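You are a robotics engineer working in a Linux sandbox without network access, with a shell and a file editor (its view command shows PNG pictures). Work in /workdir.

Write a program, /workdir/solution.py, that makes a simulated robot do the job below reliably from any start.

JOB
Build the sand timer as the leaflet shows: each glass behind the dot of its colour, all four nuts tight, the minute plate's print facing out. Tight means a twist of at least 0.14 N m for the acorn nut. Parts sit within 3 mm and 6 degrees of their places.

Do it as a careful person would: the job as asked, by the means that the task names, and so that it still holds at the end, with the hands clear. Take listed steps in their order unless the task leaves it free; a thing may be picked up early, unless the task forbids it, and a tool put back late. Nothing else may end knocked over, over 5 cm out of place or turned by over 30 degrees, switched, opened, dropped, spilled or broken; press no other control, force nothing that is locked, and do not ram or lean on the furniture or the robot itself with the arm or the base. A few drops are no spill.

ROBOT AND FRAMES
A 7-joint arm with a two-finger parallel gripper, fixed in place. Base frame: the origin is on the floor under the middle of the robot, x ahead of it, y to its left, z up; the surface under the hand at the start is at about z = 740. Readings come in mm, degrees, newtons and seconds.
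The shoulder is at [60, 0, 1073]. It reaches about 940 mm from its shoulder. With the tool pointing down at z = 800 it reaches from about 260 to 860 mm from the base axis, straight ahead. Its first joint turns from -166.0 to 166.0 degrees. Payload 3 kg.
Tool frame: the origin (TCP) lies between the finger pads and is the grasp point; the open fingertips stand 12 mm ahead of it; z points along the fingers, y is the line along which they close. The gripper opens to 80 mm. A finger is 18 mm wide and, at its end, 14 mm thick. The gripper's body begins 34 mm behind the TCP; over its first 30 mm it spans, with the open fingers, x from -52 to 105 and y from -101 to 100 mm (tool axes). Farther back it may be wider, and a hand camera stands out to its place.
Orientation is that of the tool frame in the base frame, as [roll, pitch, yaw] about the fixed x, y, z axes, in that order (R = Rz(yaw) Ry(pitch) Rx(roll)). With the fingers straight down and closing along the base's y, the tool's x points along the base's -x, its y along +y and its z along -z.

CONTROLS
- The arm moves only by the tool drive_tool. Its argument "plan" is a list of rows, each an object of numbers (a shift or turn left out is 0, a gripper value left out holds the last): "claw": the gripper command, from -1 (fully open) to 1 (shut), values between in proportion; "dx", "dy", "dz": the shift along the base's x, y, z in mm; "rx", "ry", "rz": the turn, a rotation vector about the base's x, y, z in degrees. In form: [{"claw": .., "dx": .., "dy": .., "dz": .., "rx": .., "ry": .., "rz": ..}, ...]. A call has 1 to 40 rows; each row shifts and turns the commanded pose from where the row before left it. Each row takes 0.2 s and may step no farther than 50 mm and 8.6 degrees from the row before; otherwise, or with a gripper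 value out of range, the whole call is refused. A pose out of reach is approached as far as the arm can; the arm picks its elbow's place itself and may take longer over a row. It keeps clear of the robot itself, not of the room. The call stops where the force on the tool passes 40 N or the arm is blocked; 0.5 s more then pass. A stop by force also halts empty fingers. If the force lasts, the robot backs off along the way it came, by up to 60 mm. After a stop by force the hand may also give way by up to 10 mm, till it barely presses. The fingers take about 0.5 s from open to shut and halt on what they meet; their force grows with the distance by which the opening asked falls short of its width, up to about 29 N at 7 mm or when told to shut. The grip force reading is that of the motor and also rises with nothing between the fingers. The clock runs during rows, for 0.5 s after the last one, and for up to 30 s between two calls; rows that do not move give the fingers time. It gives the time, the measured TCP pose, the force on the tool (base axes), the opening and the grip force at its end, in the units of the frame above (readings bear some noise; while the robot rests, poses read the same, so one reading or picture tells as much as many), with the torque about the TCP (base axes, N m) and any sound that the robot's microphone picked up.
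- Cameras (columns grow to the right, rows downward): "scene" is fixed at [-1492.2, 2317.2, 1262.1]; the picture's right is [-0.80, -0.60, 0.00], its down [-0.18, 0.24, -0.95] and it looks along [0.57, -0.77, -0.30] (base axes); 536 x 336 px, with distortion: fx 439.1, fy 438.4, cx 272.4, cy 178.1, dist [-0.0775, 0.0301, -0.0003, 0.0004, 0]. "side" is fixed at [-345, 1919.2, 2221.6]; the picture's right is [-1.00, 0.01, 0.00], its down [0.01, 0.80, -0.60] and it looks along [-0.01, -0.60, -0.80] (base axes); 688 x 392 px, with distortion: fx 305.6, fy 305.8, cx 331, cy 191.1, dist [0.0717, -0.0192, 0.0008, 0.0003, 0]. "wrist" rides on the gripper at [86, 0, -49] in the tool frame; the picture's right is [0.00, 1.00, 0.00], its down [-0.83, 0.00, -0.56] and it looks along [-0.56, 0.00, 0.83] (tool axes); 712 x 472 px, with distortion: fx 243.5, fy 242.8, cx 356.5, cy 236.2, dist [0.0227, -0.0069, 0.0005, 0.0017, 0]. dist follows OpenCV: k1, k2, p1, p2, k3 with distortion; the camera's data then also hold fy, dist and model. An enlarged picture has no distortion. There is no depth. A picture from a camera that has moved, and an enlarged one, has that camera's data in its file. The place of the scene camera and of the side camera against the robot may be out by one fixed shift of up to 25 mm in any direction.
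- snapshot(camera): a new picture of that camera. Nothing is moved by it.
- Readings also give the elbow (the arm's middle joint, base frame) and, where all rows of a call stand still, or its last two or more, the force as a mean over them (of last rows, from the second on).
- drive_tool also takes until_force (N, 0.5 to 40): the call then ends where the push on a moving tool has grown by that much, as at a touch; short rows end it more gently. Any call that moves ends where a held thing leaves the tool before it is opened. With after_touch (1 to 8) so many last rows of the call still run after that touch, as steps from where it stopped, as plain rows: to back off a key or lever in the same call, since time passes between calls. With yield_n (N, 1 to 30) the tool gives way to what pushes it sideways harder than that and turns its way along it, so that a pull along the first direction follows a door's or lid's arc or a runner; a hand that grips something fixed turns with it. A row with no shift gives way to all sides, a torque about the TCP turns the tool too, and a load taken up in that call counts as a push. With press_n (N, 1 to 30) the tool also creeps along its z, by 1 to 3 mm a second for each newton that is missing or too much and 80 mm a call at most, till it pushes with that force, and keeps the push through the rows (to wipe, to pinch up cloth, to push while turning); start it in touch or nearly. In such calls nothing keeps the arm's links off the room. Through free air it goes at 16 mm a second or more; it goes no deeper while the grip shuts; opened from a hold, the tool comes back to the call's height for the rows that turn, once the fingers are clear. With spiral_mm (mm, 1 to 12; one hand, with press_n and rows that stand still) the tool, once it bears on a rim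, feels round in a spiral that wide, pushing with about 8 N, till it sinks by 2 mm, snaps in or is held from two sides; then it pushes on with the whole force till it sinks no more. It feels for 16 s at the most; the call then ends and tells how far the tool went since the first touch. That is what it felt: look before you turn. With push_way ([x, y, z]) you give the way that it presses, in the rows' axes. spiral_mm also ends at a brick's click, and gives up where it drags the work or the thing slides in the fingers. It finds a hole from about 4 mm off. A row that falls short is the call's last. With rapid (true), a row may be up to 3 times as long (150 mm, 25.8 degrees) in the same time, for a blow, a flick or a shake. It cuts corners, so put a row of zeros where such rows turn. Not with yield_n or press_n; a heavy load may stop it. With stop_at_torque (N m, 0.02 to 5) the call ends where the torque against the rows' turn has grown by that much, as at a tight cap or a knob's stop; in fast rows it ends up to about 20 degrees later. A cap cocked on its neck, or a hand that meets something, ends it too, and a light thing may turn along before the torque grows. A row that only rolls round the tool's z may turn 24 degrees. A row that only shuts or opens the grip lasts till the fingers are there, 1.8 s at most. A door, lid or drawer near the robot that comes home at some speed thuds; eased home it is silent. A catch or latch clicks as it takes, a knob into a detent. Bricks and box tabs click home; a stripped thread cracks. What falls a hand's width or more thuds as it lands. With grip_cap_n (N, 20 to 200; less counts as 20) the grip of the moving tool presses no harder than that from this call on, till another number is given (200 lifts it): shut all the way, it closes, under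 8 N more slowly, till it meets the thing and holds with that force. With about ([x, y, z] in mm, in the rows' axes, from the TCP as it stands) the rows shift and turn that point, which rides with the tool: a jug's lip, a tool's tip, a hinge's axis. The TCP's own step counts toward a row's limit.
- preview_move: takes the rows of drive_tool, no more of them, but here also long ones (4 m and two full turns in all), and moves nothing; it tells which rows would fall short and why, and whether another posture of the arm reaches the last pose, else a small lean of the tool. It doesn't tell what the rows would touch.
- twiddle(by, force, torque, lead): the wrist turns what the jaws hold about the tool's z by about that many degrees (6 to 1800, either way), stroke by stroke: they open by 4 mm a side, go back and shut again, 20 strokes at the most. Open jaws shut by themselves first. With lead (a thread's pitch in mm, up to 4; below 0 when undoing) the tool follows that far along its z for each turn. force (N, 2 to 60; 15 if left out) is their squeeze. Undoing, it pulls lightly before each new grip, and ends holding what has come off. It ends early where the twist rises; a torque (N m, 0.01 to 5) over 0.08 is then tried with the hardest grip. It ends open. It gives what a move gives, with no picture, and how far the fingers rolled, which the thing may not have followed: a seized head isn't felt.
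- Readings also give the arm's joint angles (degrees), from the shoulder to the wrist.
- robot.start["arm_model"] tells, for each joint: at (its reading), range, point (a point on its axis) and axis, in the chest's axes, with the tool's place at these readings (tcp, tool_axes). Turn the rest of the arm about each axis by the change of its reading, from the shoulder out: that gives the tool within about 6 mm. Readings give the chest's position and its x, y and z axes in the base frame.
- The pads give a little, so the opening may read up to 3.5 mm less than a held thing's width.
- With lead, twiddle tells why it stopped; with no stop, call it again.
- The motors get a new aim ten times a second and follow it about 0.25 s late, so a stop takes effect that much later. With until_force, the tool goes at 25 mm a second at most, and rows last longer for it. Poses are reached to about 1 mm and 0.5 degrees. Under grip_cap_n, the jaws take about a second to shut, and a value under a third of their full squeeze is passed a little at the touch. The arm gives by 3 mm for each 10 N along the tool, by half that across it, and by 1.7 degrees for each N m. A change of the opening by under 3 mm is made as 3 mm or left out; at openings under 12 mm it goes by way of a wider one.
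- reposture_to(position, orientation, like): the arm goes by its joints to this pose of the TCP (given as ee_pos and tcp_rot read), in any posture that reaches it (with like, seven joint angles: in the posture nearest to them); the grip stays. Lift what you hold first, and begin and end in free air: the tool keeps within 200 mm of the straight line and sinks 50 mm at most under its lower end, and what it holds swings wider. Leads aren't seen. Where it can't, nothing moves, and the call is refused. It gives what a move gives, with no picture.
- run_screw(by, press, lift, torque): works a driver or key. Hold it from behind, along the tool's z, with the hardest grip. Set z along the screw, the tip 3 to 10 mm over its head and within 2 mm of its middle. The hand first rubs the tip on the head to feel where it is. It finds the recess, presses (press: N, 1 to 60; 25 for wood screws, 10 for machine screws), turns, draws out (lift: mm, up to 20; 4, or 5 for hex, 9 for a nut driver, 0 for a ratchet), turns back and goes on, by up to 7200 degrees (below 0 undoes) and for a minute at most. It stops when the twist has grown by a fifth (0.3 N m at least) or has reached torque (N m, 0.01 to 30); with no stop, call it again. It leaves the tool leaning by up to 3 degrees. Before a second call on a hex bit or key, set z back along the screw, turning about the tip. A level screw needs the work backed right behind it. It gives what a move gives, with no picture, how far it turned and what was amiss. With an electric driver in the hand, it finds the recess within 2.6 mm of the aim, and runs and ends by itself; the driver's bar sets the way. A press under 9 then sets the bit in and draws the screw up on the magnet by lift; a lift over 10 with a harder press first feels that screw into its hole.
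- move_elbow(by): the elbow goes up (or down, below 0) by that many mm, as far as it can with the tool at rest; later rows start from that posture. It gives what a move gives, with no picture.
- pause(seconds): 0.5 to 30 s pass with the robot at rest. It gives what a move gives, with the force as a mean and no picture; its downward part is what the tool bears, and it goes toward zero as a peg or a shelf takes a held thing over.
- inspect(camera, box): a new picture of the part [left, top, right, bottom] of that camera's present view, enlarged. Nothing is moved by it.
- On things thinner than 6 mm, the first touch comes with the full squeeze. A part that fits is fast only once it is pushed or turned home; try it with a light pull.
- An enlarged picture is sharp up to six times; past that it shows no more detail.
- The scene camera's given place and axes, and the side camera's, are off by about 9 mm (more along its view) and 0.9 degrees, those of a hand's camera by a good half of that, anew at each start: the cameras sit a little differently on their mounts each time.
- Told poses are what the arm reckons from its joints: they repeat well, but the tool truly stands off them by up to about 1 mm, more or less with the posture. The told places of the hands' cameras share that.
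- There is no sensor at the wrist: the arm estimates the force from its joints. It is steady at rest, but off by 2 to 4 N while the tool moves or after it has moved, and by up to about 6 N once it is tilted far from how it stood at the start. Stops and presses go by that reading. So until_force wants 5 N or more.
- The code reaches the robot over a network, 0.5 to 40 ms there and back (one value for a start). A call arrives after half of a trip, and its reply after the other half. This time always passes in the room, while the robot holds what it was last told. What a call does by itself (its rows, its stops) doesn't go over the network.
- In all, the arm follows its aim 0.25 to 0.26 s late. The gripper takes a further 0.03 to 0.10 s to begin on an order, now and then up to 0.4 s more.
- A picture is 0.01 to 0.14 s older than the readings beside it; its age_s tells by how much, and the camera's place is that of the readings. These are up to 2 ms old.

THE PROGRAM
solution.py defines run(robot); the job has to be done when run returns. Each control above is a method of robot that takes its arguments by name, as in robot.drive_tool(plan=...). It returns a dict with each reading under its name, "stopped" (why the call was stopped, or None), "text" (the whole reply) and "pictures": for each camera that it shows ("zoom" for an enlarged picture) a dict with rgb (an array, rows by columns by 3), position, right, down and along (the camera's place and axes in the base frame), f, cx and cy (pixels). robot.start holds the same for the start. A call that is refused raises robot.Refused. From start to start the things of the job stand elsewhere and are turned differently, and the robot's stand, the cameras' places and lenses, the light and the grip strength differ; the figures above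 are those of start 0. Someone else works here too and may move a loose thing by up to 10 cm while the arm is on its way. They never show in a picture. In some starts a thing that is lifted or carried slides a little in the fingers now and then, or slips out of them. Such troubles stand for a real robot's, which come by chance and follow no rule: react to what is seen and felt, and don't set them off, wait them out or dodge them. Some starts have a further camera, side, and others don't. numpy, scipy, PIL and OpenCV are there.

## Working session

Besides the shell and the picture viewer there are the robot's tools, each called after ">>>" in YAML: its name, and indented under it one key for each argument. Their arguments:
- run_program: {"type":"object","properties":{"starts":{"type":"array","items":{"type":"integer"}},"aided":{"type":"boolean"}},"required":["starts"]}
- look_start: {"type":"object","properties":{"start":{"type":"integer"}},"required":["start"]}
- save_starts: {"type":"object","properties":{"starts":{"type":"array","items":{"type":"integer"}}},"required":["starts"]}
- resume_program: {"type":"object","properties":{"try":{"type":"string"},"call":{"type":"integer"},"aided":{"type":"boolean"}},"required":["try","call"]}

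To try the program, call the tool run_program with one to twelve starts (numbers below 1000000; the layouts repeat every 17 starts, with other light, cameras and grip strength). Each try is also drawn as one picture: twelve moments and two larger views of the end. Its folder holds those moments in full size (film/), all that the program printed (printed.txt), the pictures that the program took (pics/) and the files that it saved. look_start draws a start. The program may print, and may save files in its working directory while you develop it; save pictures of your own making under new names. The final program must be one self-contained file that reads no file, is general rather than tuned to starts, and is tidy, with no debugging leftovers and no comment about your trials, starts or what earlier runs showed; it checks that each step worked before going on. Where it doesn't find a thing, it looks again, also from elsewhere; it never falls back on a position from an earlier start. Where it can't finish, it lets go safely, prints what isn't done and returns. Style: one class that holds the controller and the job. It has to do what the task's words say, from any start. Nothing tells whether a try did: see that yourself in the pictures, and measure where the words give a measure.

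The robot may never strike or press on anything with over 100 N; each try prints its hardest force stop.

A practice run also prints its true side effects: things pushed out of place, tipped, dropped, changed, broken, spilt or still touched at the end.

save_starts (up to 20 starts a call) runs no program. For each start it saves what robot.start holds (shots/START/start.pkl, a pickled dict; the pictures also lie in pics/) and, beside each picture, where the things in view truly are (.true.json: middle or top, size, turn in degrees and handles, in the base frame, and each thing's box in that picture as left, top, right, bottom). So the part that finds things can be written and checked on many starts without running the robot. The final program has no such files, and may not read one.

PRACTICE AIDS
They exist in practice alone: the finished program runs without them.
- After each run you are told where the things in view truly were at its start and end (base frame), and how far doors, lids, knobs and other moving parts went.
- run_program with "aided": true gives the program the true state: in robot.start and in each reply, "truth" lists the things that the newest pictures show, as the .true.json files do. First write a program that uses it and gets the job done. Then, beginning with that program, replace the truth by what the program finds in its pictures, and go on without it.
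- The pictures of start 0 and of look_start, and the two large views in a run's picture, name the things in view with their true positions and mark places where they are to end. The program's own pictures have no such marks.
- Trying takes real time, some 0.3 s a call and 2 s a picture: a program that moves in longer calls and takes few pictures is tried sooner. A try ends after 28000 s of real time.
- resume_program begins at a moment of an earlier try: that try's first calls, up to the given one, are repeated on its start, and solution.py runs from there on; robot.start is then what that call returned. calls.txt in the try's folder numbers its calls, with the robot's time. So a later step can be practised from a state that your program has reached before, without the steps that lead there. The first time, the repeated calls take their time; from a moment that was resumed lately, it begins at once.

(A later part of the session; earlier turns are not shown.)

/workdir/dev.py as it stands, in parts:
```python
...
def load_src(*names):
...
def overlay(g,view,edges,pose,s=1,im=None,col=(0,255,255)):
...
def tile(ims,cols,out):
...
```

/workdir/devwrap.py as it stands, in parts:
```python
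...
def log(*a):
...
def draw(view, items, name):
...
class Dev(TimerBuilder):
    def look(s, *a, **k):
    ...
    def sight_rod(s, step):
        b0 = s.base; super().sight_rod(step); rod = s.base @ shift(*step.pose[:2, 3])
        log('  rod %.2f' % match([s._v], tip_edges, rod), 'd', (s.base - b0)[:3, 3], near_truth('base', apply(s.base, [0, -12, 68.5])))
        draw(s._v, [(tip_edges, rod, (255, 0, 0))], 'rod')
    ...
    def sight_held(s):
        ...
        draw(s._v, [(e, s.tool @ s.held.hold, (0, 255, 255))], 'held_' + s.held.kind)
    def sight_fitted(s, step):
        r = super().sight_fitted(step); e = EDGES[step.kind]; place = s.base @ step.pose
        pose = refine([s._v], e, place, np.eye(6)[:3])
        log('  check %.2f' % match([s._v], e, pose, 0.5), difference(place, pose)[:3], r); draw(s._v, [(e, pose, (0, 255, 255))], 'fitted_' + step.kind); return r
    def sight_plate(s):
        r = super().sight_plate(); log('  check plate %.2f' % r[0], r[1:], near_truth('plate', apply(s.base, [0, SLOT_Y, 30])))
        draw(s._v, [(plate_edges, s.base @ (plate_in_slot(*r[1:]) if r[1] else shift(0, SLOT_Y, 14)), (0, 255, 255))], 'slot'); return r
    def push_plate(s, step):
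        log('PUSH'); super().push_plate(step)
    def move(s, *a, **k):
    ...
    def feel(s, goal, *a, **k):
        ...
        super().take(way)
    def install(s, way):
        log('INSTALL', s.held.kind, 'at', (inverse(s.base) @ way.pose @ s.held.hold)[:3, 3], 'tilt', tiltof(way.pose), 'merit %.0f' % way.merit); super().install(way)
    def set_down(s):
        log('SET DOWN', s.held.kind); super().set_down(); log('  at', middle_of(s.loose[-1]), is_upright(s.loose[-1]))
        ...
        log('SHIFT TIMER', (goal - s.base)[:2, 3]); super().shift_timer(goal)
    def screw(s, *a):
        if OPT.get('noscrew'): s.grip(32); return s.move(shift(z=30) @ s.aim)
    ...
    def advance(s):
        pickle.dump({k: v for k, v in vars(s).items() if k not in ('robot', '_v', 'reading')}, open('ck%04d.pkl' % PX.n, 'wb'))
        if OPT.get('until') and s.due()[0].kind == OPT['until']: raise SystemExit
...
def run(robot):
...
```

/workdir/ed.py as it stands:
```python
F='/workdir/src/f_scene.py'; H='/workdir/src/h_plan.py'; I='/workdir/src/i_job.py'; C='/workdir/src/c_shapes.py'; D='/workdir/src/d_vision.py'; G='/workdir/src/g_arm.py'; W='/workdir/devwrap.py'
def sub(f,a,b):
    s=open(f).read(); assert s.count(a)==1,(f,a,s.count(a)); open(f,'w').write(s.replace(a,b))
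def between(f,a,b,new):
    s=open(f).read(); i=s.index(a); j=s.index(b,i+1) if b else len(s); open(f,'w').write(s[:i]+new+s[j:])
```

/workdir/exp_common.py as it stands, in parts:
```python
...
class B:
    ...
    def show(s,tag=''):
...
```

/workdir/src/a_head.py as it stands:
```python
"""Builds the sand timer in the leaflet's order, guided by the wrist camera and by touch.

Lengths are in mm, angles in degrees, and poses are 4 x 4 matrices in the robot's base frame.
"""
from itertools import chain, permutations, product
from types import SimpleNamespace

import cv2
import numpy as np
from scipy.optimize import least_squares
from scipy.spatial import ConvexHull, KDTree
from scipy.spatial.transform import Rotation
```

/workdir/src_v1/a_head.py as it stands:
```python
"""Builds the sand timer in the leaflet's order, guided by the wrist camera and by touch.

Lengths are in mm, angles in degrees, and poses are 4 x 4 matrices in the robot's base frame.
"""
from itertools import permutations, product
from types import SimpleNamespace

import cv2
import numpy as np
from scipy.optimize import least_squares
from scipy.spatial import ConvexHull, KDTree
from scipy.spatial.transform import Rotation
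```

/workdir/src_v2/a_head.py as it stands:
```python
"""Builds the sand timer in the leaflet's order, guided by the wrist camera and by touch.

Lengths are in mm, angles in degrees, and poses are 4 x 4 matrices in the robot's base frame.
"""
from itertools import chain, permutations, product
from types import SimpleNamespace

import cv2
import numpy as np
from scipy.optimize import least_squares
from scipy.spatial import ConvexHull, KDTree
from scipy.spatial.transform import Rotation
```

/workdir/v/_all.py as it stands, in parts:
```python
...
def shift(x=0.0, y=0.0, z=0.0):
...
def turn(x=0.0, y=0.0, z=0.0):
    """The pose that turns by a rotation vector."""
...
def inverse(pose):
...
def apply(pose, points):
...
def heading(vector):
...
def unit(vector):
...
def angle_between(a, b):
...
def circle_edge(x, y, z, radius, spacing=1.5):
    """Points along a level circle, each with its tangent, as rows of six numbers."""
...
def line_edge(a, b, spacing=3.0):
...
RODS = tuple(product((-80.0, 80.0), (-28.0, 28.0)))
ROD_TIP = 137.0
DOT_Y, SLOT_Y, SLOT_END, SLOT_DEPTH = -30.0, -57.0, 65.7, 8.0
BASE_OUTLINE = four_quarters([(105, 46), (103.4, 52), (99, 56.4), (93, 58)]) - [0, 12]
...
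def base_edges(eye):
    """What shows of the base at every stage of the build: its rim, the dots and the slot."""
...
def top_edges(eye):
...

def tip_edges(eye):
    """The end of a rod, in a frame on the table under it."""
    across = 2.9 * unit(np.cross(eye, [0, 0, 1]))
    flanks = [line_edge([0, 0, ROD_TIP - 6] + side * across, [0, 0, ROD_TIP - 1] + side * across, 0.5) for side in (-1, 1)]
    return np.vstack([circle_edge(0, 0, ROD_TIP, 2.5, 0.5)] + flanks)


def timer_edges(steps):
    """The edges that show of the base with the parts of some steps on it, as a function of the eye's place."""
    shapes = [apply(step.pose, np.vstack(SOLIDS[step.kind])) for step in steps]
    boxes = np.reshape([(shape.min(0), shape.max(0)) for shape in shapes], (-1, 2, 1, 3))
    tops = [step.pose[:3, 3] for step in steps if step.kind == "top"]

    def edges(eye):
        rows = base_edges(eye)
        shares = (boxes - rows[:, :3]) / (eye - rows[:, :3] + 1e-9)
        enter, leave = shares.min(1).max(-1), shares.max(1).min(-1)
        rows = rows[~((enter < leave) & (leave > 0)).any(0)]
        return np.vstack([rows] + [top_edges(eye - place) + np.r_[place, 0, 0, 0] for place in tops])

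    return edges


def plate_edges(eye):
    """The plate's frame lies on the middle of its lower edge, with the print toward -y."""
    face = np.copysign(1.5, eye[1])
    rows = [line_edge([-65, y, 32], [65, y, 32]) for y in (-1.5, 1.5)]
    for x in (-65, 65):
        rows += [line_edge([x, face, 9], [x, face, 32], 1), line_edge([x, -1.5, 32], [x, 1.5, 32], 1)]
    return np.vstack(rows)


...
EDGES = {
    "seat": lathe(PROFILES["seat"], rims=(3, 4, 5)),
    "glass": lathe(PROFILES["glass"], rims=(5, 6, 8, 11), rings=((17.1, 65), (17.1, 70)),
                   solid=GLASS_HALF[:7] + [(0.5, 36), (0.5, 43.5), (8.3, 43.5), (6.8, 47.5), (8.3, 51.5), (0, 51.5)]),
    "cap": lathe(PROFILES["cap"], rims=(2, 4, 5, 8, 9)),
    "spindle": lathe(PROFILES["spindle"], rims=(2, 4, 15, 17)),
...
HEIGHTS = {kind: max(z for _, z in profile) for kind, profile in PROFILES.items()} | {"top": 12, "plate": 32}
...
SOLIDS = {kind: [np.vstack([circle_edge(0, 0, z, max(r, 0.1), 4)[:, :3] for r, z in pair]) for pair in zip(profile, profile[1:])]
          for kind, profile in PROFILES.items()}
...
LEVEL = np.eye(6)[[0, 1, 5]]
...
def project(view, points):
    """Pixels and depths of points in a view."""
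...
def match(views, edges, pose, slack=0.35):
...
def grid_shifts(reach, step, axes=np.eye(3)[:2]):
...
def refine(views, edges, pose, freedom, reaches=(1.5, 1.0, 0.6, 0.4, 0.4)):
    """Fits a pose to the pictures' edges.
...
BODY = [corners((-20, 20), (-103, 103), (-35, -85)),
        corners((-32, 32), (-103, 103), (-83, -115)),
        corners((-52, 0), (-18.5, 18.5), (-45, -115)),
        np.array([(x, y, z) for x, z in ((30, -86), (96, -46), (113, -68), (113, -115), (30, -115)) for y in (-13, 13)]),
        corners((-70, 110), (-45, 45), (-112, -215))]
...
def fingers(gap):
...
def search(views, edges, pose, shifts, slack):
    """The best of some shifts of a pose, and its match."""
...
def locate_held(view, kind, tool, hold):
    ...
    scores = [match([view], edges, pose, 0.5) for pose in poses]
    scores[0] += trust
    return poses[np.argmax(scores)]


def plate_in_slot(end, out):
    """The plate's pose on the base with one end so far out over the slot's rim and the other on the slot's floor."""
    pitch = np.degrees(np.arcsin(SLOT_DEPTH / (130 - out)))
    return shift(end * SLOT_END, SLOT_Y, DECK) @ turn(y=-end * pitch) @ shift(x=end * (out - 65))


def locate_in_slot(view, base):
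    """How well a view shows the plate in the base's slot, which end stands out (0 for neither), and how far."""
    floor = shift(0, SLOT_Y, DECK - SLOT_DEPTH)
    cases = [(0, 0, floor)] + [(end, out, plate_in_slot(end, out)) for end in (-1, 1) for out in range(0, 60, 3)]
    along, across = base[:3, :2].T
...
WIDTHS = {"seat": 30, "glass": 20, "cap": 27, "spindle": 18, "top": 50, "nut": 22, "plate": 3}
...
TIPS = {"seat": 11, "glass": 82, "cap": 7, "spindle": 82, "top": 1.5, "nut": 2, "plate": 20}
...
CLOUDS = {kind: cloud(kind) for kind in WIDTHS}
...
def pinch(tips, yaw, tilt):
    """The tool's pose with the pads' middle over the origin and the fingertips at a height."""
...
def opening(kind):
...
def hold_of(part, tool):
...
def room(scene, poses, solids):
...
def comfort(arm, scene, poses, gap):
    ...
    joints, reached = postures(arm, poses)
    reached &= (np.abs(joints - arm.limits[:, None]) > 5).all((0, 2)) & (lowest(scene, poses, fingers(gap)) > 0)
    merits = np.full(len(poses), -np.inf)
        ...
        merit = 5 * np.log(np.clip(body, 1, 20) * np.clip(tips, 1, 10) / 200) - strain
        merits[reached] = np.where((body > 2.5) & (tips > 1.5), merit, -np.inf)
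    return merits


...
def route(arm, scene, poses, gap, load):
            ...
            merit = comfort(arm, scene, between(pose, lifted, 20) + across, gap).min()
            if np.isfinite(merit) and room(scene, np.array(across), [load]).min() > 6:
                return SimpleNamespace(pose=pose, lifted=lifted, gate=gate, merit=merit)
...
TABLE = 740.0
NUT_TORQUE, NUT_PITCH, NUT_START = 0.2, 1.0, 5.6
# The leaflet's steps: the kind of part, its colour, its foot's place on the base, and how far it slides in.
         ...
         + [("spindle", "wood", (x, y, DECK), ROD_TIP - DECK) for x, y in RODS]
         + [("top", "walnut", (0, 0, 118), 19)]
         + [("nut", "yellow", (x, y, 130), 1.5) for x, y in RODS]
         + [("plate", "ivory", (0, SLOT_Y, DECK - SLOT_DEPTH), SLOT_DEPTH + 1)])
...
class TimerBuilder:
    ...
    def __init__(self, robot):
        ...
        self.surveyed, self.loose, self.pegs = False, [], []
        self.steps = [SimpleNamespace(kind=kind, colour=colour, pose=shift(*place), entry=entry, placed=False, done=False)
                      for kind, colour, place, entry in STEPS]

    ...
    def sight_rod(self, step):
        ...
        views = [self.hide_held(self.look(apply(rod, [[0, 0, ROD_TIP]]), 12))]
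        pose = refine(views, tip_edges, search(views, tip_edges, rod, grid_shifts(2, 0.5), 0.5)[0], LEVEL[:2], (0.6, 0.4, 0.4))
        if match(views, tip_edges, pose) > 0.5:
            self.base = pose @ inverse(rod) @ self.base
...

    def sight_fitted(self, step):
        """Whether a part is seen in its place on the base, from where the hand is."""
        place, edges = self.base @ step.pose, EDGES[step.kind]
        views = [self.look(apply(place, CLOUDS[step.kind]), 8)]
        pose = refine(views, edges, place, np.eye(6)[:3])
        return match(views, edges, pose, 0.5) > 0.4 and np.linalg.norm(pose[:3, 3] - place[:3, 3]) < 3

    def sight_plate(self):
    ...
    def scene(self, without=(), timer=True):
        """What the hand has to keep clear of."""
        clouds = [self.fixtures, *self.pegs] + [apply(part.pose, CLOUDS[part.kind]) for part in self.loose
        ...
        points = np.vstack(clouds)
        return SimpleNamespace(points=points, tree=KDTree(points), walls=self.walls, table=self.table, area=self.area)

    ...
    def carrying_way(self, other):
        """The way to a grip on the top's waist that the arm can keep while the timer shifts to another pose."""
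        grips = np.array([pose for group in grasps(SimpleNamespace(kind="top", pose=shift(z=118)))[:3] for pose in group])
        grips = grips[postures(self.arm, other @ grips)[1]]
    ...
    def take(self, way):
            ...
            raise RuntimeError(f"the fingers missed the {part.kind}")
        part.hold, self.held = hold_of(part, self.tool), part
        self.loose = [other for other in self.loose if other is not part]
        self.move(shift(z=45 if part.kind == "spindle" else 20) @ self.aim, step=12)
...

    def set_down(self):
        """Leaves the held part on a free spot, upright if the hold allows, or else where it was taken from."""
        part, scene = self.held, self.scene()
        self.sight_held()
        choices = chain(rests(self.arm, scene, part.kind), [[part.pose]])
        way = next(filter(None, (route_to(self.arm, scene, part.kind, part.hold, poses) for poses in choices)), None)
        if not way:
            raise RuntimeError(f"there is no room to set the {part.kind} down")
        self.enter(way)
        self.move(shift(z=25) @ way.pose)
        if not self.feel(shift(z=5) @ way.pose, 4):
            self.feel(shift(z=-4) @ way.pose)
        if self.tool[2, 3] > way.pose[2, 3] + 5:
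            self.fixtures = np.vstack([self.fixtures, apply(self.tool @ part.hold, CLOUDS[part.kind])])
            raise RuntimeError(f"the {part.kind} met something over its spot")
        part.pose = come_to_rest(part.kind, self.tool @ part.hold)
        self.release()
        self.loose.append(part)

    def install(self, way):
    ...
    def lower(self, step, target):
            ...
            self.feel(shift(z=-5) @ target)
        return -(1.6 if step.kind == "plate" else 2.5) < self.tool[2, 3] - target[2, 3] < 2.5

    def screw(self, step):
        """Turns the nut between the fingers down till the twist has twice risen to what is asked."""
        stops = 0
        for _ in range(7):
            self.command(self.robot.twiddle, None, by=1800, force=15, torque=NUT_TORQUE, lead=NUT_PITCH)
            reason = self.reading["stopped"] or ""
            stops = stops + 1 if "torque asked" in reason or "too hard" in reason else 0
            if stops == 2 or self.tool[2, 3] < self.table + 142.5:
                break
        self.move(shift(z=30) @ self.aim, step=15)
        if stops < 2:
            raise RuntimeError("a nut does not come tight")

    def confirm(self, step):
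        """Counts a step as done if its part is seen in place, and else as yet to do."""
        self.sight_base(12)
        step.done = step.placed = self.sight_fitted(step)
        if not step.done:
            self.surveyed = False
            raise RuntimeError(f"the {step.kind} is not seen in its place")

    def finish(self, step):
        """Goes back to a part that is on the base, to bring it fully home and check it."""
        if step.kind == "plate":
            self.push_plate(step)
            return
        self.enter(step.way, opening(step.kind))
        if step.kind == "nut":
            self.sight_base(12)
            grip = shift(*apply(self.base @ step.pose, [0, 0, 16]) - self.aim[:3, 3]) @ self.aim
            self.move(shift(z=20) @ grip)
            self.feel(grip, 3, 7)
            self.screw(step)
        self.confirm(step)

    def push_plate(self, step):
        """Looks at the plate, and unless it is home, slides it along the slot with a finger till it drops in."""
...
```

View /workdir/v/m.png

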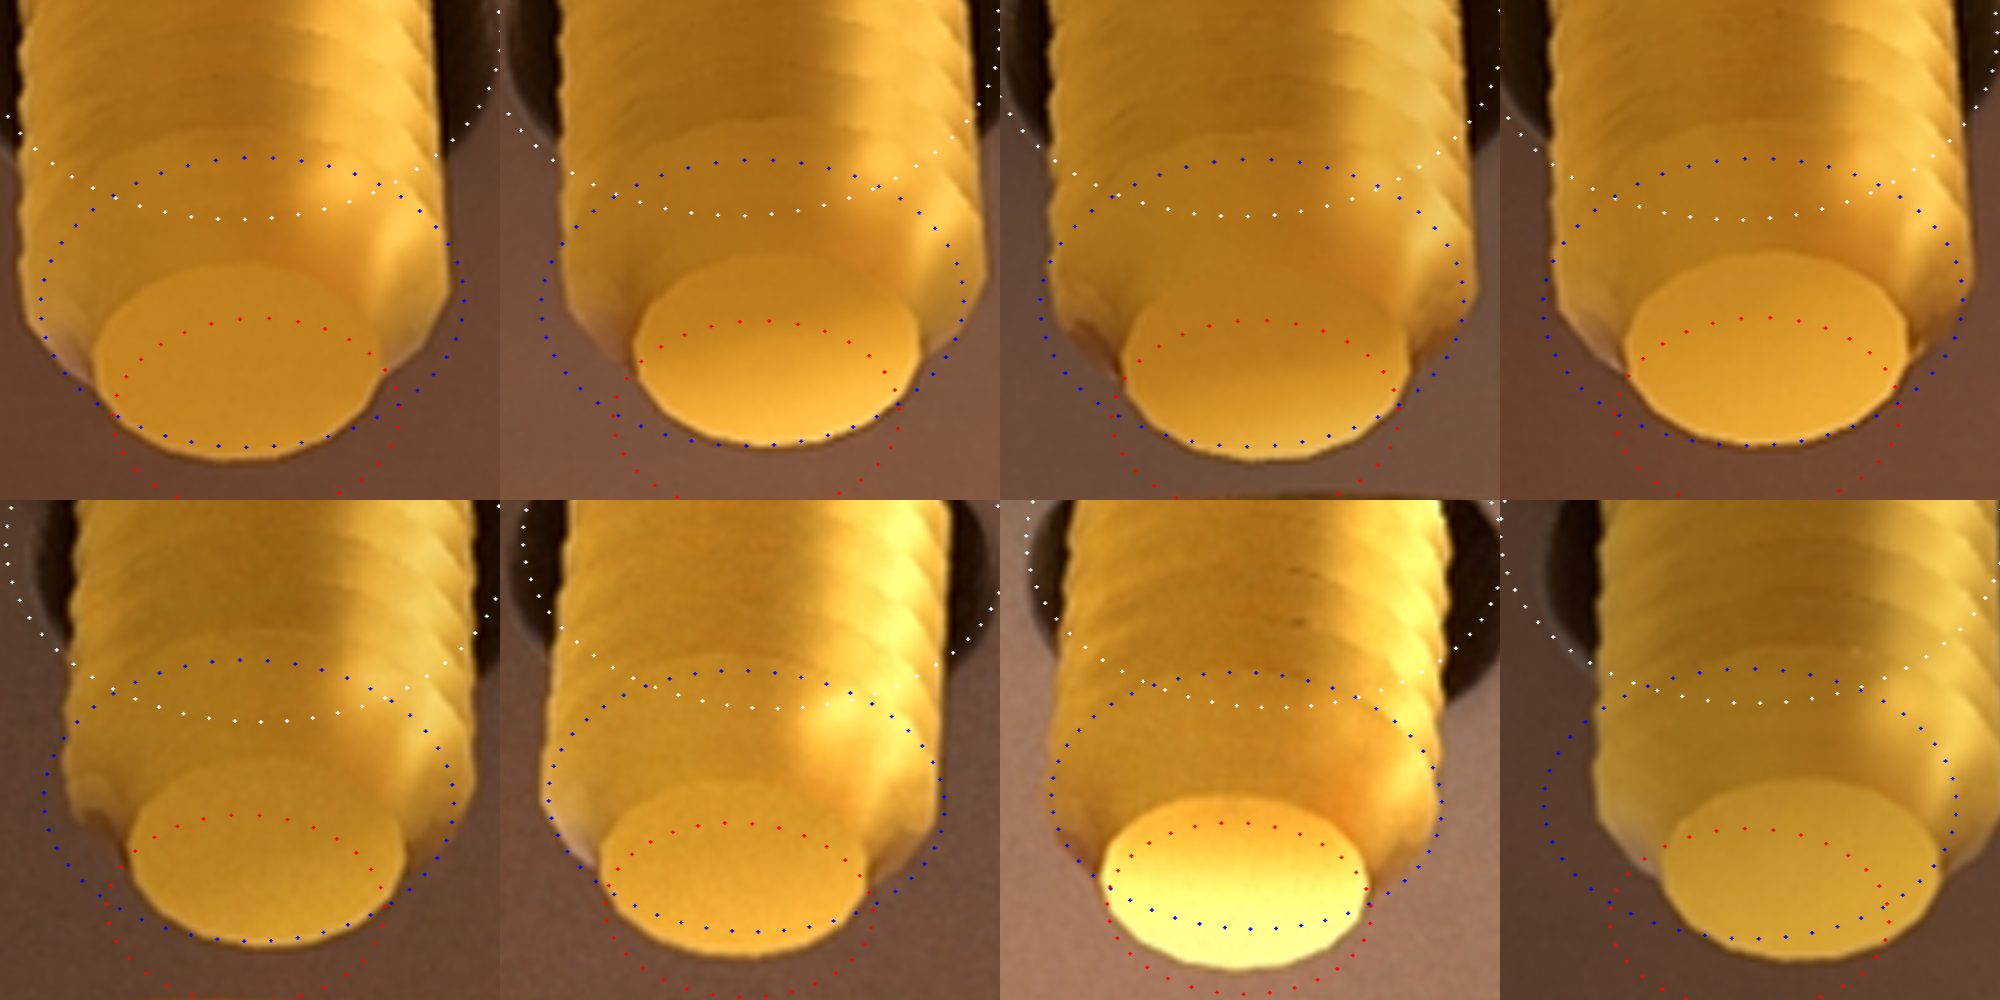

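```bash
cd /workdir && grep -A25 "SHIFT TIMER" runs/018_start102/log.txt | cut -c1-200 | tail -42; grep "sight top" runs/018*/log.txt | cut -c1-200; python mont.py v/m.png 3 600 runs/018_start102/o066*.jpg runs/018_start102/o065*.jpg runs/018_start102/o0670*.jpg
```

```text
 545  971.3   grip 0 -> 21.1 30.2
 547  974.8 -- cpu 1.9
 547  974.8 SET DOWN nut
 548  974.8   held nut match 0.91 -> 0.92 d [-0.2 -0.1  0.1  0.  -0.2 -0. ] free 0.92 [-0.1  0.   0. ] TRUE-est [ 155.4  189.2 -276.6] yaw -104.0 tilt 0
 552  982.0   feel False short by [-0.2 -0.2 -0.2] [-0.1  0.1 -0. ] F [-0.5, -1.2, 0.0]
 553  983.5    drive_tool pos [261.6, -420.5, 753.5] F [-1.6, -0.5, -0.2] gap 21.1 stopped in row 5: the force on the tool changed by as much as was aske []
 553  983.5   feel True short by [-0.3 -0.2 -3.9] [-0.1  0.1  0.1] F [-1.6, -0.5, -0.2]
 554  984.5   grip 32 -> 32.2 0.1
 555  985.6   at [ 266.3 -422.3  750.9] False
 555  985.6 -- cpu 0.6
 556  987.9 TAKE nut yellow [ 266.3 -422.3  750.9] LYING tilt [50.  0.] merit -8
 559  991.8   sight nut match 0.86 d [ 0.1  0.1  0.  -0.  -0.   1.8] TRUE-est [483.5 432.8  10.1] yaw -104.0 tilt 0
 561  994.0   sight nut match 0.84 d [-0.1 -0.3  0.  -0.   0.  -0.4] TRUE-est [483.6 433.2  10.1] yaw -104.0 tilt 0
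 563  997.0   feel False short by [-0.3 -0.6 -0. ] [0.1 0.1 0. ] F [-1.4, 0.8, 0.5]
 564  998.0   grip 0 -> 21.3 30.0
--
 648 1415.5 SHIFT TIMER [-15. -26.]
 651 1431.0   base score 0.75 d [-0.2 -0.1  0.3  0. ] TRUE-est [-0.3  0.2 -1.4] yaw 167.0 tilt 0
 653 1433.9   feel False short by [-0.1  0.2  0.3] [ 0.1  0.1 -0.1] F [-1.0, -1.3, 0.4]
 654 1435.3   grip 0 -> 49.4 30.5
 656 1439.6   grip 70 -> 70.6 0.1
 658 1440.6   base score 0.70 d [ 0.1  0.4 -0.3  0. ] TRUE-est [-1.  -0.4 -1.1] yaw 167.0 tilt 0
 658 1440.6 -- cpu 12.9
 659 1442.6 TAKE plate ivory [750.7  11.5 760.9] upright tilt [ 24.3 -13. ] merit -17
 662 1448.7   sight plate match 0.89 d [-0.2 -0.2  0.   0.   0.  -0.3] TRUE-est [-0.5 -0.4  0.1] yaw -104.0 tilt 0
 664 1450.4   sight plate match 0.98 d [ 0.3  0.6  0.   0.   0.  -0. ] TRUE-est [-0.8 -1.   0.1] yaw -104.0 tilt 0
 666 1453.0   feel False short by [ 0.1  0.6 -0.1] [ 0.1 -0.  -0.2] F [0.6, 1.2, 1.4]
 667 1454.0   grip 0 -> 2.1 29.9
 669 1457.7 -- cpu 2.5
 669 1457.7 SET DOWN plate
 670 1457.7   held plate match 0.49 -> 0.68 d [-0.  -0.3  0.1  0.1 -0.  -0.1] free 0.68 [-0. -0.  0.] TRUE-est [-0.1 -0.8  0.7] yaw -103.0 tilt 13
 670 1457.7 TROUBLE there is no room to set the plate down
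 670 1457.7 -- cpu 0.4
 670 1457.7 SET DOWN plate
 671 1457.7   held plate match 0.72 -> 0.70 d [ 0.   0.  -0.   0.  -0.  -0.1] free 0.70 [ 0.  0. -0.] TRUE-est [-0.1 -0.8  0.7] yaw -103.0 tilt 13
 671 1457.7 TROUBLE there is no room to set the plate down
 671 1457.7 -- cpu 0.5
 671 1457.7 SET DOWN plate
 672 1457.7   held plate match 0.63 -> 0.69 d [-0.  -0.1  0.   0.  -0.  -0. ] free 0.69 [-0. -0.  0.] TRUE-est [-0.2 -0.8  0.7] yaw -103.0 tilt 13
 672 1457.7 TROUBLE there is no room to set the plate down
 672 1457.7 -- cpu 0.4
 672 1457.7 SET DOWN plate
runs/018_start102/log.txt: 421  495.1   sight top match 0.98 d [-0.1 -0.   0.8  0.2 -0.1  0. ] TRUE-est [-0.5 -0.2 -0.5] yaw 94.0 tilt 0
runs/018_start102/log.txt: 423  496.8   sight top match 0.97 d [ 0.1  0.1  0.1 -0.1  0.1 -0.1] TRUE-est [-0.6 -0.3 -0.6] yaw 94.0 tilt 0
runs/018_start103/log.txt: 410  479.2   sight top match 0.96 d [-0.1 -0.   1.   0.3 -0.3  0.2] TRUE-est [ 1.   0.9 -0.5] yaw 90.0 tilt 0
runs/018_start103/log.txt: 412  480.7   sight top match 0.96 d [ 0.1 -0.  -0.3 -0.2  0.1 -0. ] TRUE-est [ 0.8  0.9 -0.2] yaw 90.0 tilt 0
runs/018_start105/log.txt: 465  536.2   sight top match 0.95 d [-0.  -0.2  0.3 -0.1  0.2 -0. ] TRUE-est [-0.  -0.2 -0.1] yaw -90.0 tilt 0
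runs/018_start105/log.txt: 467  537.8   sight top match 0.95 d [-0.3 -0.1  0.4  0.1  0.1 -0. ] TRUE-est [ 0.2 -0.  -0.5] yaw -90.0 tilt 0
runs/018_start110/log.txt: 434  519.4   sight top match 0.95 d [ 0.3 -0.2 -0.5  0.  -0.1 -0. ] TRUE-est [ 0.2  0.6 -0.1] yaw -72.0 tilt 9
runs/018_start110/log.txt: 436  521.1   sight top match 0.96 d [-0.1  0.4  0.  -0.1  0.3  0.1] TRUE-est [ 0.2  0.3 -0.2] yaw -72.0 tilt 9
```

View /workdir/v/m.png

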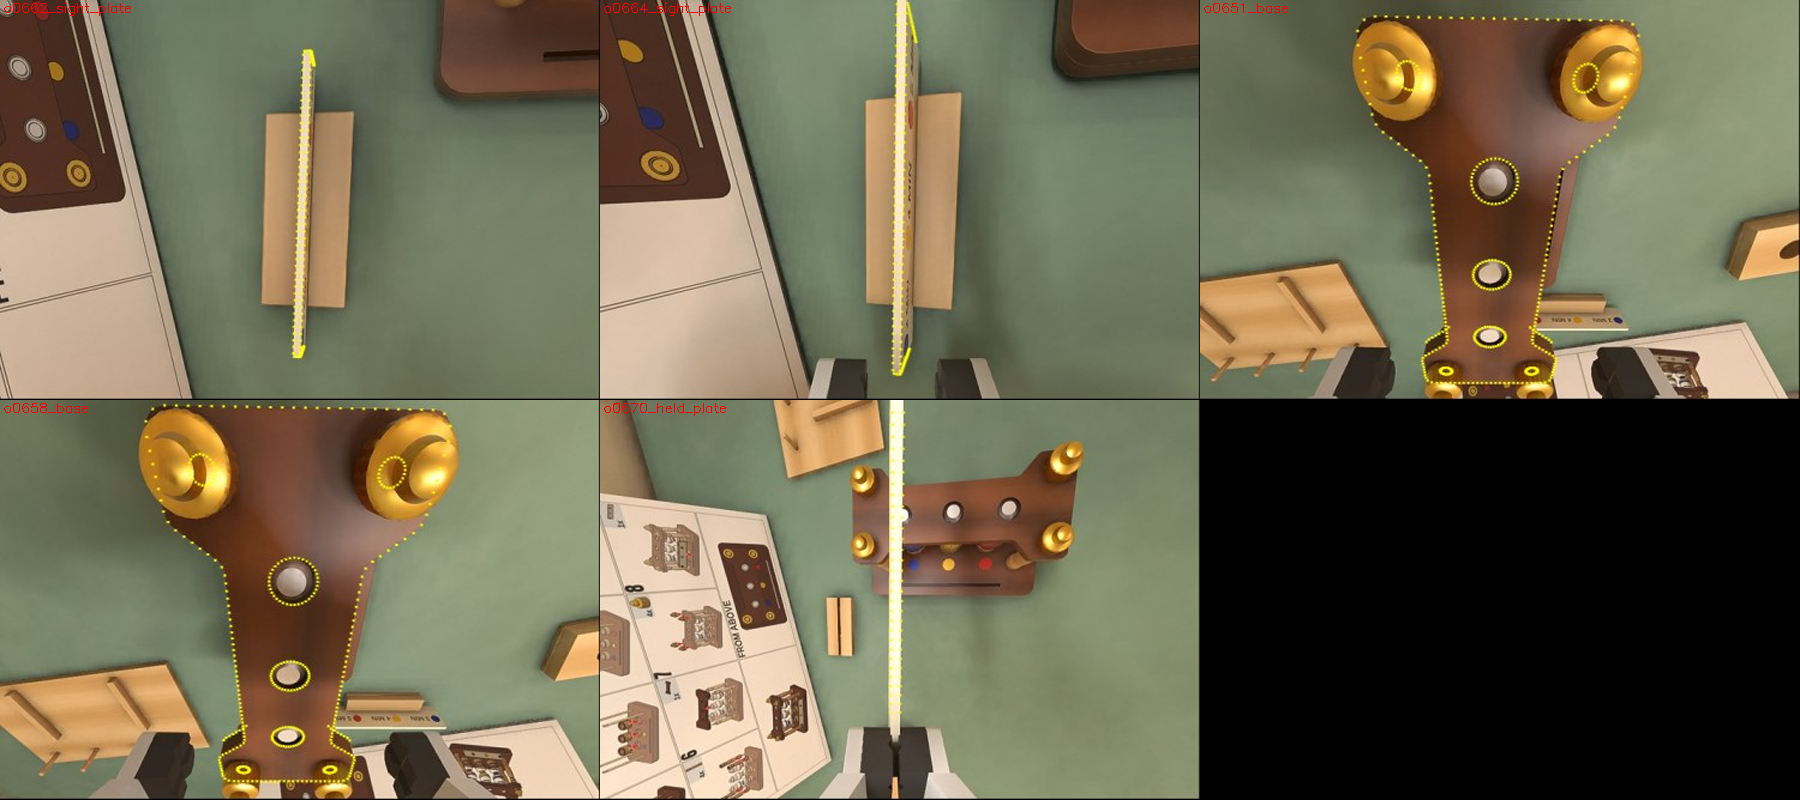

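```bash
cd /workdir && cat > ck.py <<'EOF'
from dev import *
import sys,time
g=load_src(); globals().update(g)
np.set_printoptions(legacy='1.25',suppress=True,precision=1,linewidth=200)
def load(f):
    b=g['TimerBuilder'].__new__(g['TimerBuilder']); vars(b).update(pickle.load(open(f,'rb'))); b.robot=SimpleNamespace(Refused=KeyError); return b
EOF
cat > t24.py <<'EOF'
from ck import *
b=load('runs/018_start102/ck0658.pkl'); p=b.loose[0]; w=b.plan_next(); h=hold_of(p,w.pose); print(h)
def rep(b,p,h):
    sc=b.scene([p])
    end=np.sign(inverse(h)[0,3])
    for out in (36,44,50):
        gl=b.base@plate_in_slot(end,out)@turn(x=2)@turn(y=-.7*end); T=gl@inverse(h)
        print(out,bool(b.push_way(end,out)),comfort(b.arm,sc,[T],13),room(sc,T[None],BODY),room(sc,T[None],fingers(13)),[room(sc,T[None],[s])[0] for s in BODY],bool(route_to(b.arm,sc,'plate',h,[gl])))
rep(b,p,h)
b=load('runs/018_start102/ck0669.pkl'); print(b.held.hold); rep(b,b.held,b.held.hold)
EOF
python t24.py
```

```text
[[ 0.9  0.   0.4 40. ]
 [ 0.  -1.   0.   0. ]
 [ 0.4  0.  -0.9 57.1]
 [ 0.   0.   0.   1. ]]
36 True [-inf] [-1.9] [1.] [-1.889636536597937, 3.8024676023263666, 15.657154940272669, 9.095867918062176, 24.081424279175195] False
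44 True [-14.5] [3.9] [3.2] [3.926531423743242, 8.603445156709668, 22.3330084023006, 9.08889776247197, 27.13940314627544] False
50 True [-7.9] [8.8] [5.2] [8.803166349095449, 10.965471389758363, 26.41707627071779, 9.082530850705997, 29.409049013589993] True
[[ 0.9  0.   0.4 39.4]
 [ 0.  -1.   0.   0. ]
 [ 0.4  0.  -0.9 57.4]
 [ 0.   0.   0.   1. ]]
36 True [-inf] [-2.4] [0.9] [-2.371642182775169, 3.3840297108730653, 15.164771158287413, 9.095867918062197, 24.377831733926783] False
44 True [-15.2] [3.4] [3.1] [3.4370079089993624, 8.88940986094957, 21.83573352803753, 9.08889776247198, 27.4450908168687] False
50 True [-8.7] [8.3] [4.7] [8.309996895835319, 11.258294168715508, 26.686255516290064, 9.082530850706, 29.72148488065247] False
```

```bash
cd /workdir && python - <<'EOF'
from ed import *
between(C,'def tip_edges(','def plate_edges(','''def tip_edges(eye):
    """The end of a rod, in a frame on the table under it: the thread's flanks and the narrower flat on top."""
    across = 2.95 * unit(np.cross(eye, [0, 0, 1]))
    flanks = [line_edge([0, 0, ROD_TIP - 5] + side * across, [0, 0, ROD_TIP - 2] + side * across, 0.4) for side in (-1, 1)]
    flat = circle_edge(0, 0, ROD_TIP, 2, 0.2)
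    return np.vstack([flat[flat[:, :2] @ eye[:2] < 0]] + flanks)


def unblocked(rows, eye, steps):
    """The edge points that the boxes round some steps' parts don't hide from an eye."""
    shapes = [apply(step.pose, np.vstack(SOLIDS[step.kind])) for step in steps]
    boxes = np.reshape([(shape.min(0), shape.max(0)) for shape in shapes], (-1, 2, 1, 3))
    shares = (boxes - rows[:, :3]) / (eye - rows[:, :3] + 1e-9)
    enter, leave = shares.min(1).max(-1), shares.max(1).min(-1)
    return rows[~((enter < leave) & (leave > 0)).any(0)]


def timer_edges(steps):
    """The edges that show of the base with the parts of some steps on it, as a function of the eye's place."""
    def edges(eye):
        rows = [unblocked(base_edges(eye), eye, steps)]
        if any(step.kind == "top" for step in steps):
            top = top_edges(eye - [0, 0, TOP_SEAT]) + [0, 0, TOP_SEAT, 0, 0, 0]
            rows.append(unblocked(top, eye, [step for step in steps if step.kind == "nut"]))
        return np.vstack(rows)

    return edges


''')
sub(C,"ROD_TIP = 137.0\n","TOP_SEAT, ROD_TIP = 118.7, 137.0\n")
sub(I,'(0, 0, 118), 19)]','(0, 0, TOP_SEAT), ROD_TIP - TOP_SEAT)]')
sub(I,'(x, y, 130), 1.5)','(x, y, TOP_SEAT + 11.7), 1.5)')
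sub(I,'NUT_START = 0.2, 1.0, 5.6','NUT_START = 0.2, 1.0, 5.3')
sub(I,'pose=shift(z=118)','pose=shift(z=TOP_SEAT)')
sub(I,"search(views, tip_edges, rod, grid_shifts(2, 0.5), 0.5)[0], LEVEL[:2], (0.6, 0.4, 0.4))","search(views, tip_edges, rod, grid_shifts(1.2, 0.2), 0.2)[0], LEVEL[:2], (0.3, 0.2))")
sub(I,"if match(views, tip_edges, pose) > 0.5:","if match(views, tip_edges, pose, 0.2) > 0.6:")
sub(F,'''    scores[0] += trust
    return poses[np.argmax(scores)]
''','''    scores[0] += trust
    pose = poses[np.argmax(scores)]
    if HEIGHTS[kind] > 50 and angle_between(pose[:3, 2], (tool @ hold)[:3, 2]) < 1.6:
        # The pads square a tall part more truly than a picture can show.
        pose = shift(*apply(pose, [0, 0, 60]) - apply(tool @ hold, [0, 0, 60])) @ tool @ hold
        pose = refine([view], edges, pose, np.eye(6)[:3], (0.6, 0.4, 0.4))
    return pose


def locate_fitted(view, kind, place, shifts):
    """How far a part sits from its place, searching over some shifts; None if the view doesn't show it there."""
    pose = refine([view], EDGES[kind], search([view], EDGES[kind], place, shifts, 0.7)[0], np.eye(6)[:3])
    return pose[:3, 3] - place[:3, 3] if match([view], EDGES[kind], pose, 0.5) > (0.6 if kind == "nut" else 0.4) else None
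''')
between(I,'    def sight_fitted(','    def sight_plate(','''    def sight_fitted(self, step):
        """How far a part is seen to sit from its place on the base, from where the hand is; None if it isn't there."""
        place = self.base @ step.pose
        shifts = grid_shifts(4, 1, np.eye(3)) + [0, 0, 3] if step.kind == "nut" else np.zeros((1, 3))
        return locate_fitted(self.look(apply(place, CLOUDS[step.kind]), 10), step.kind, place, shifts)

''')
between(I,'    def screw(','    def finish(','''    def screw(self, step):
        """Turns the nut between the fingers down till the twist has twice risen to what is asked."""
        stops = 0
        for by in (360, 1800, 1080, 720, 720):
            self.command(self.robot.twiddle, None, by=by, force=15, torque=NUT_TORQUE, lead=NUT_PITCH)
            reason = self.reading["stopped"] or ""
            stops = stops + 1 if "torque asked" in reason or "too hard" in reason else 0
            offset = self.sight_fitted(step) if self.gap > WIDTHS["nut"] else None
            if stops == 2 or offset is None:
                break
            self.base = shift(*offset[:2]) @ self.base
            self.move(self.nut_grip(step, offset[2]), step=3)
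        step.tight = stops == 2
        self.grip(opening("nut"))
        self.move(shift(z=35) @ self.aim, step=15)

    def nut_grip(self, step, rise):
        """The tool's pose, turned as it is, round a nut that stands so high over its place."""
        return shift(*apply(self.base @ step.pose, [0, 0, max(rise, 0)])) @ pinch(TIPS["nut"], heading(self.aim[:3, 0]), 0)

    def confirm(self, step):
        """Counts a step as done if its part is seen in place and tight, and as yet to begin if the part is not there."""
        self.sight_base(12)
        offset = self.sight_fitted(step)
        step.placed = offset is not None and np.linalg.norm(offset[:2 if step.kind == "nut" else 3]) < 3
        if not step.placed:
            self.surveyed = False
            raise RuntimeError(f"the {step.kind} is not seen in its place")
        step.rise = offset[2]
        step.done = step.kind != "nut" or step.tight and step.rise < 1.5

''')
between(I,'    def finish(','    def push_plate(','''    def finish(self, step):
        """Goes back to a part that is on the base, to check it and bring it fully home."""
        if step.kind == "plate":
            self.push_plate(step)
            return
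        self.enter(step.way, opening(step.kind))
        self.confirm(step)
        if not step.done:
            grip = self.nut_grip(step, step.rise)
            self.move(shift(z=20) @ grip)
            self.feel(grip, 3, 7)
            self.screw(step)
            self.confirm(step)

''')
sub(I,"entry=entry, placed=False, done=False)\n                      for","entry=entry,\n                                      placed=False, tight=False, done=False) for")
sub(I,'''        return -(1.6 if step.kind == "plate" else 2.5) < self.tool[2, 3] - target[2, 3] < 2.5
''','''        # A spindle that binds far down its rod slides the rest of the way once it is let go.
        low, high = {"plate": (-1.6, 2.5), "spindle": (-2.5, 60)}.get(step.kind, (-2.5, 2.5))
        return low < self.tool[2, 3] - target[2, 3] < high
''')
# hysteresis
sub(I,"return SimpleNamespace(points=points, tree=KDTree(points), walls=self.walls, table=self.table, area=self.area)",
"return SimpleNamespace(points=points, tree=KDTree(points), walls=self.walls, table=self.table, area=self.area,\n                               spare=0.0 if self.held else 1.5)")
sub(I,'''        """What the hand has to keep clear of."""''','''        """What the hand has to keep clear of; a plan made with the hand empty keeps some room to spare."""''')
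sub(H,"arm.limits[:, None]) > 5)","arm.limits[:, None]) > 3.5 + scene.spare)")
sub(H,"np.where((body > 2.5) & (tips > 1.5), merit, -np.inf)","np.where((body > 1 + scene.spare) & (tips > scene.spare), merit, -np.inf)")
sub(H,"[load]).min() > 6:","[load]).min() > 4.5 + scene.spare:")
between(I,'    def set_down(','    def install(','''    def set_down(self):
        """Leaves the held part on a free spot, upright if the hold allows, or else where it was taken from."""
        part, scene = self.held, self.scene()
        self.sight_held()
        ways = (route_to(self.arm, scene, part.kind, part.hold, poses) for poses in rests(self.arm, scene, part.kind))
        way = next(filter(None, ways), part.way)
        self.enter(way)
        self.move(shift(z=25) @ way.pose)
        if not self.feel(shift(z=5) @ way.pose, 4):
            self.feel(shift(z=-4) @ way.pose)
        if self.tool[2, 3] > way.pose[2, 3] + 5 and way is not part.way:
            self.fixtures = np.vstack([self.fixtures, apply(self.tool @ part.hold, CLOUDS[part.kind])])
            raise RuntimeError(f"the {part.kind} met something over its spot")
        part.pose = come_to_rest(part.kind, self.tool @ part.hold)
        self.release()
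        self.loose.append(part)
        self.surveyed &= way is not part.way

''')
sub(I,"        part.hold, self.held = hold_of(part, self.tool), part\n","        way.pose = self.aim\n        part.hold, part.way, self.held = hold_of(part, self.tool), way, part\n")
sub('/workdir/src/a_head.py',"from itertools import chain, permutations, product","from itertools import permutations, product")
between(W,"    def sight_fitted(s, step):","    def sight_plate(s):",'''    def sight_fitted(s, step):
        r = super().sight_fitted(step); e = EDGES[step.kind]; place = s.base @ step.pose
        pose = place if r is None else shift(*r) @ place
        log('  check %.2f' % match([s._v], e, pose, 0.5), r); draw(s._v, [(e, pose, (0, 255, 255))], 'fitted_' + step.kind); return r
''')
sub(W,"match([s._v], tip_edges, rod)","match([s._v], tip_edges, rod, .2)")
EOF
cat > t23.py <<'EOF'
from ck import *
import re
ims=[]
for f in sorted(glob.glob('runs/018_start*/o*rod.jpg')):
    n=int(re.search(r'o(\d+)_rod',f).group(1)); dr=f.rsplit('/',1)[0]
    d=pickle.load(open(dr+'/v%04d.pkl'%n,'rb')); v=d['view']; base=shift(z=-.7)@d['base']
    rod=min((base@shift(x,y) for x,y in RODS),key=lambda r:np.linalg.norm(r[:2,3]-d['tool'][:2,3]))
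    views=[v]; pose = refine(views, tip_edges, search(views, tip_edges, rod, grid_shifts(1.2, 0.2), 0.2)[0], LEVEL[:2], (0.3, 0.2))
    print(f,(pose-rod)[:3,3]@d['tool'][:3,:3],match(views,tip_edges,pose,.2))
    c=project(v,apply(rod,[0,0,134]))[0].astype(int); ims.append(overlay(g,v,tip_edges,pose,2,col=(255,0,0))[2*c[1]-150:2*c[1]+150,2*c[0]-150:2*c[0]+150])
tile(ims,4,'v/m.png')
EOF
python t23.py
cat > exp14.py <<'EOF'
def experiment(b):
    for s in b.steps[:-1]: s.done = True
    real = b.scene
    def scene(without=(), timer=True):
        for s in b.steps[:-1]: s.placed = True
        try: return real(without, timer)
        finally:
            for s in b.steps[:-1]: s.placed = False
    b.scene = scene
    b.plan_shifting = lambda: None
    b.run()
EOF
sed -i "s/if k not in ('robot', '_v', 'reading')/if k not in ('robot', '_v', 'reading') and not callable(v)/" devwrap.py
./mk.sh "dict(troubles=3, save=True)" exp14.py; python t18.py 1 2 3 4 5 8 9 2>&1 | grep -v built | sed 's/.*to[+-]/to/'
```

```text
runs/018_start102/o0464_rod.jpg [ 0.3 -0.3 -0. ] 0.9973911791363576
runs/018_start102/o0515_rod.jpg [ 0.6  0.3 -0. ] 0.9973847120322893
runs/018_start102/o0591_rod.jpg [ 0.3  0.2 -0. ] 0.9921690516494689
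runs/018_start102/o0637_rod.jpg [ 0.5  0.1 -0. ] 1.0
runs/018_start103/o0453_rod.jpg [0.4 0.3 0. ] 1.0
runs/018_start105/o0501_rod.jpg [ 0.1 -0.1 -0. ] 1.0
runs/018_start105/o0547_rod.jpg [-0.3 -0.1  0. ] 0.9938852174444226
runs/018_start110/o0470_rod.jpg [ 0.2  0.7 -0. ] 0.9945161516096788
1944 solution.py
to15/-7 nu+0/-2 nu+0/-2 [nu+0/-14^] nu+0/-2 [nu+50/-9^] nu+0/-2 pl+35/-17r0 x-51 +29/-12
to0/-1 nu+0/-2 [nu+50/-9^] nu+0/-2 [nu+25/-8^] nu+0/-2 [nu+50/-11^] nu+0/-2 SHIFT[-42. -24.] pl+34/-17r-13 x-51 +29/-13
to0/-7 nu+0/-2 [nu+50/-10^] nu+0/-2 [nu+50/-9^] nu+0/-2 [nu-25/-3^] nu+0/-2 pl+35/-11r0 x51 +29/-12
Trouble: no nut was found
to0/-8 nu+0/-2 nu+0/-2 nu+0/-5
to0/-2 nu+0/-2 nu+0/-2 nu+0/-2 [nu+50/-9^] nu+0/-2 SHIFT[-15. -26.] pl+25/-11r-5 x-51 +19/-10
to6/-8 nu+0/-2 nu+0/-2 nu+0/-2 [nu+50/-8^] nu+0/-2 pl+35/-13r5 x51 +29/-12
to0/-9 nu+0/-2 nu+0/-2 [nu-25/-3^] nu+0/-2 [nu-25/-3^] nu+0/-2 pl+35/-13r0 x51 +29/-12
```

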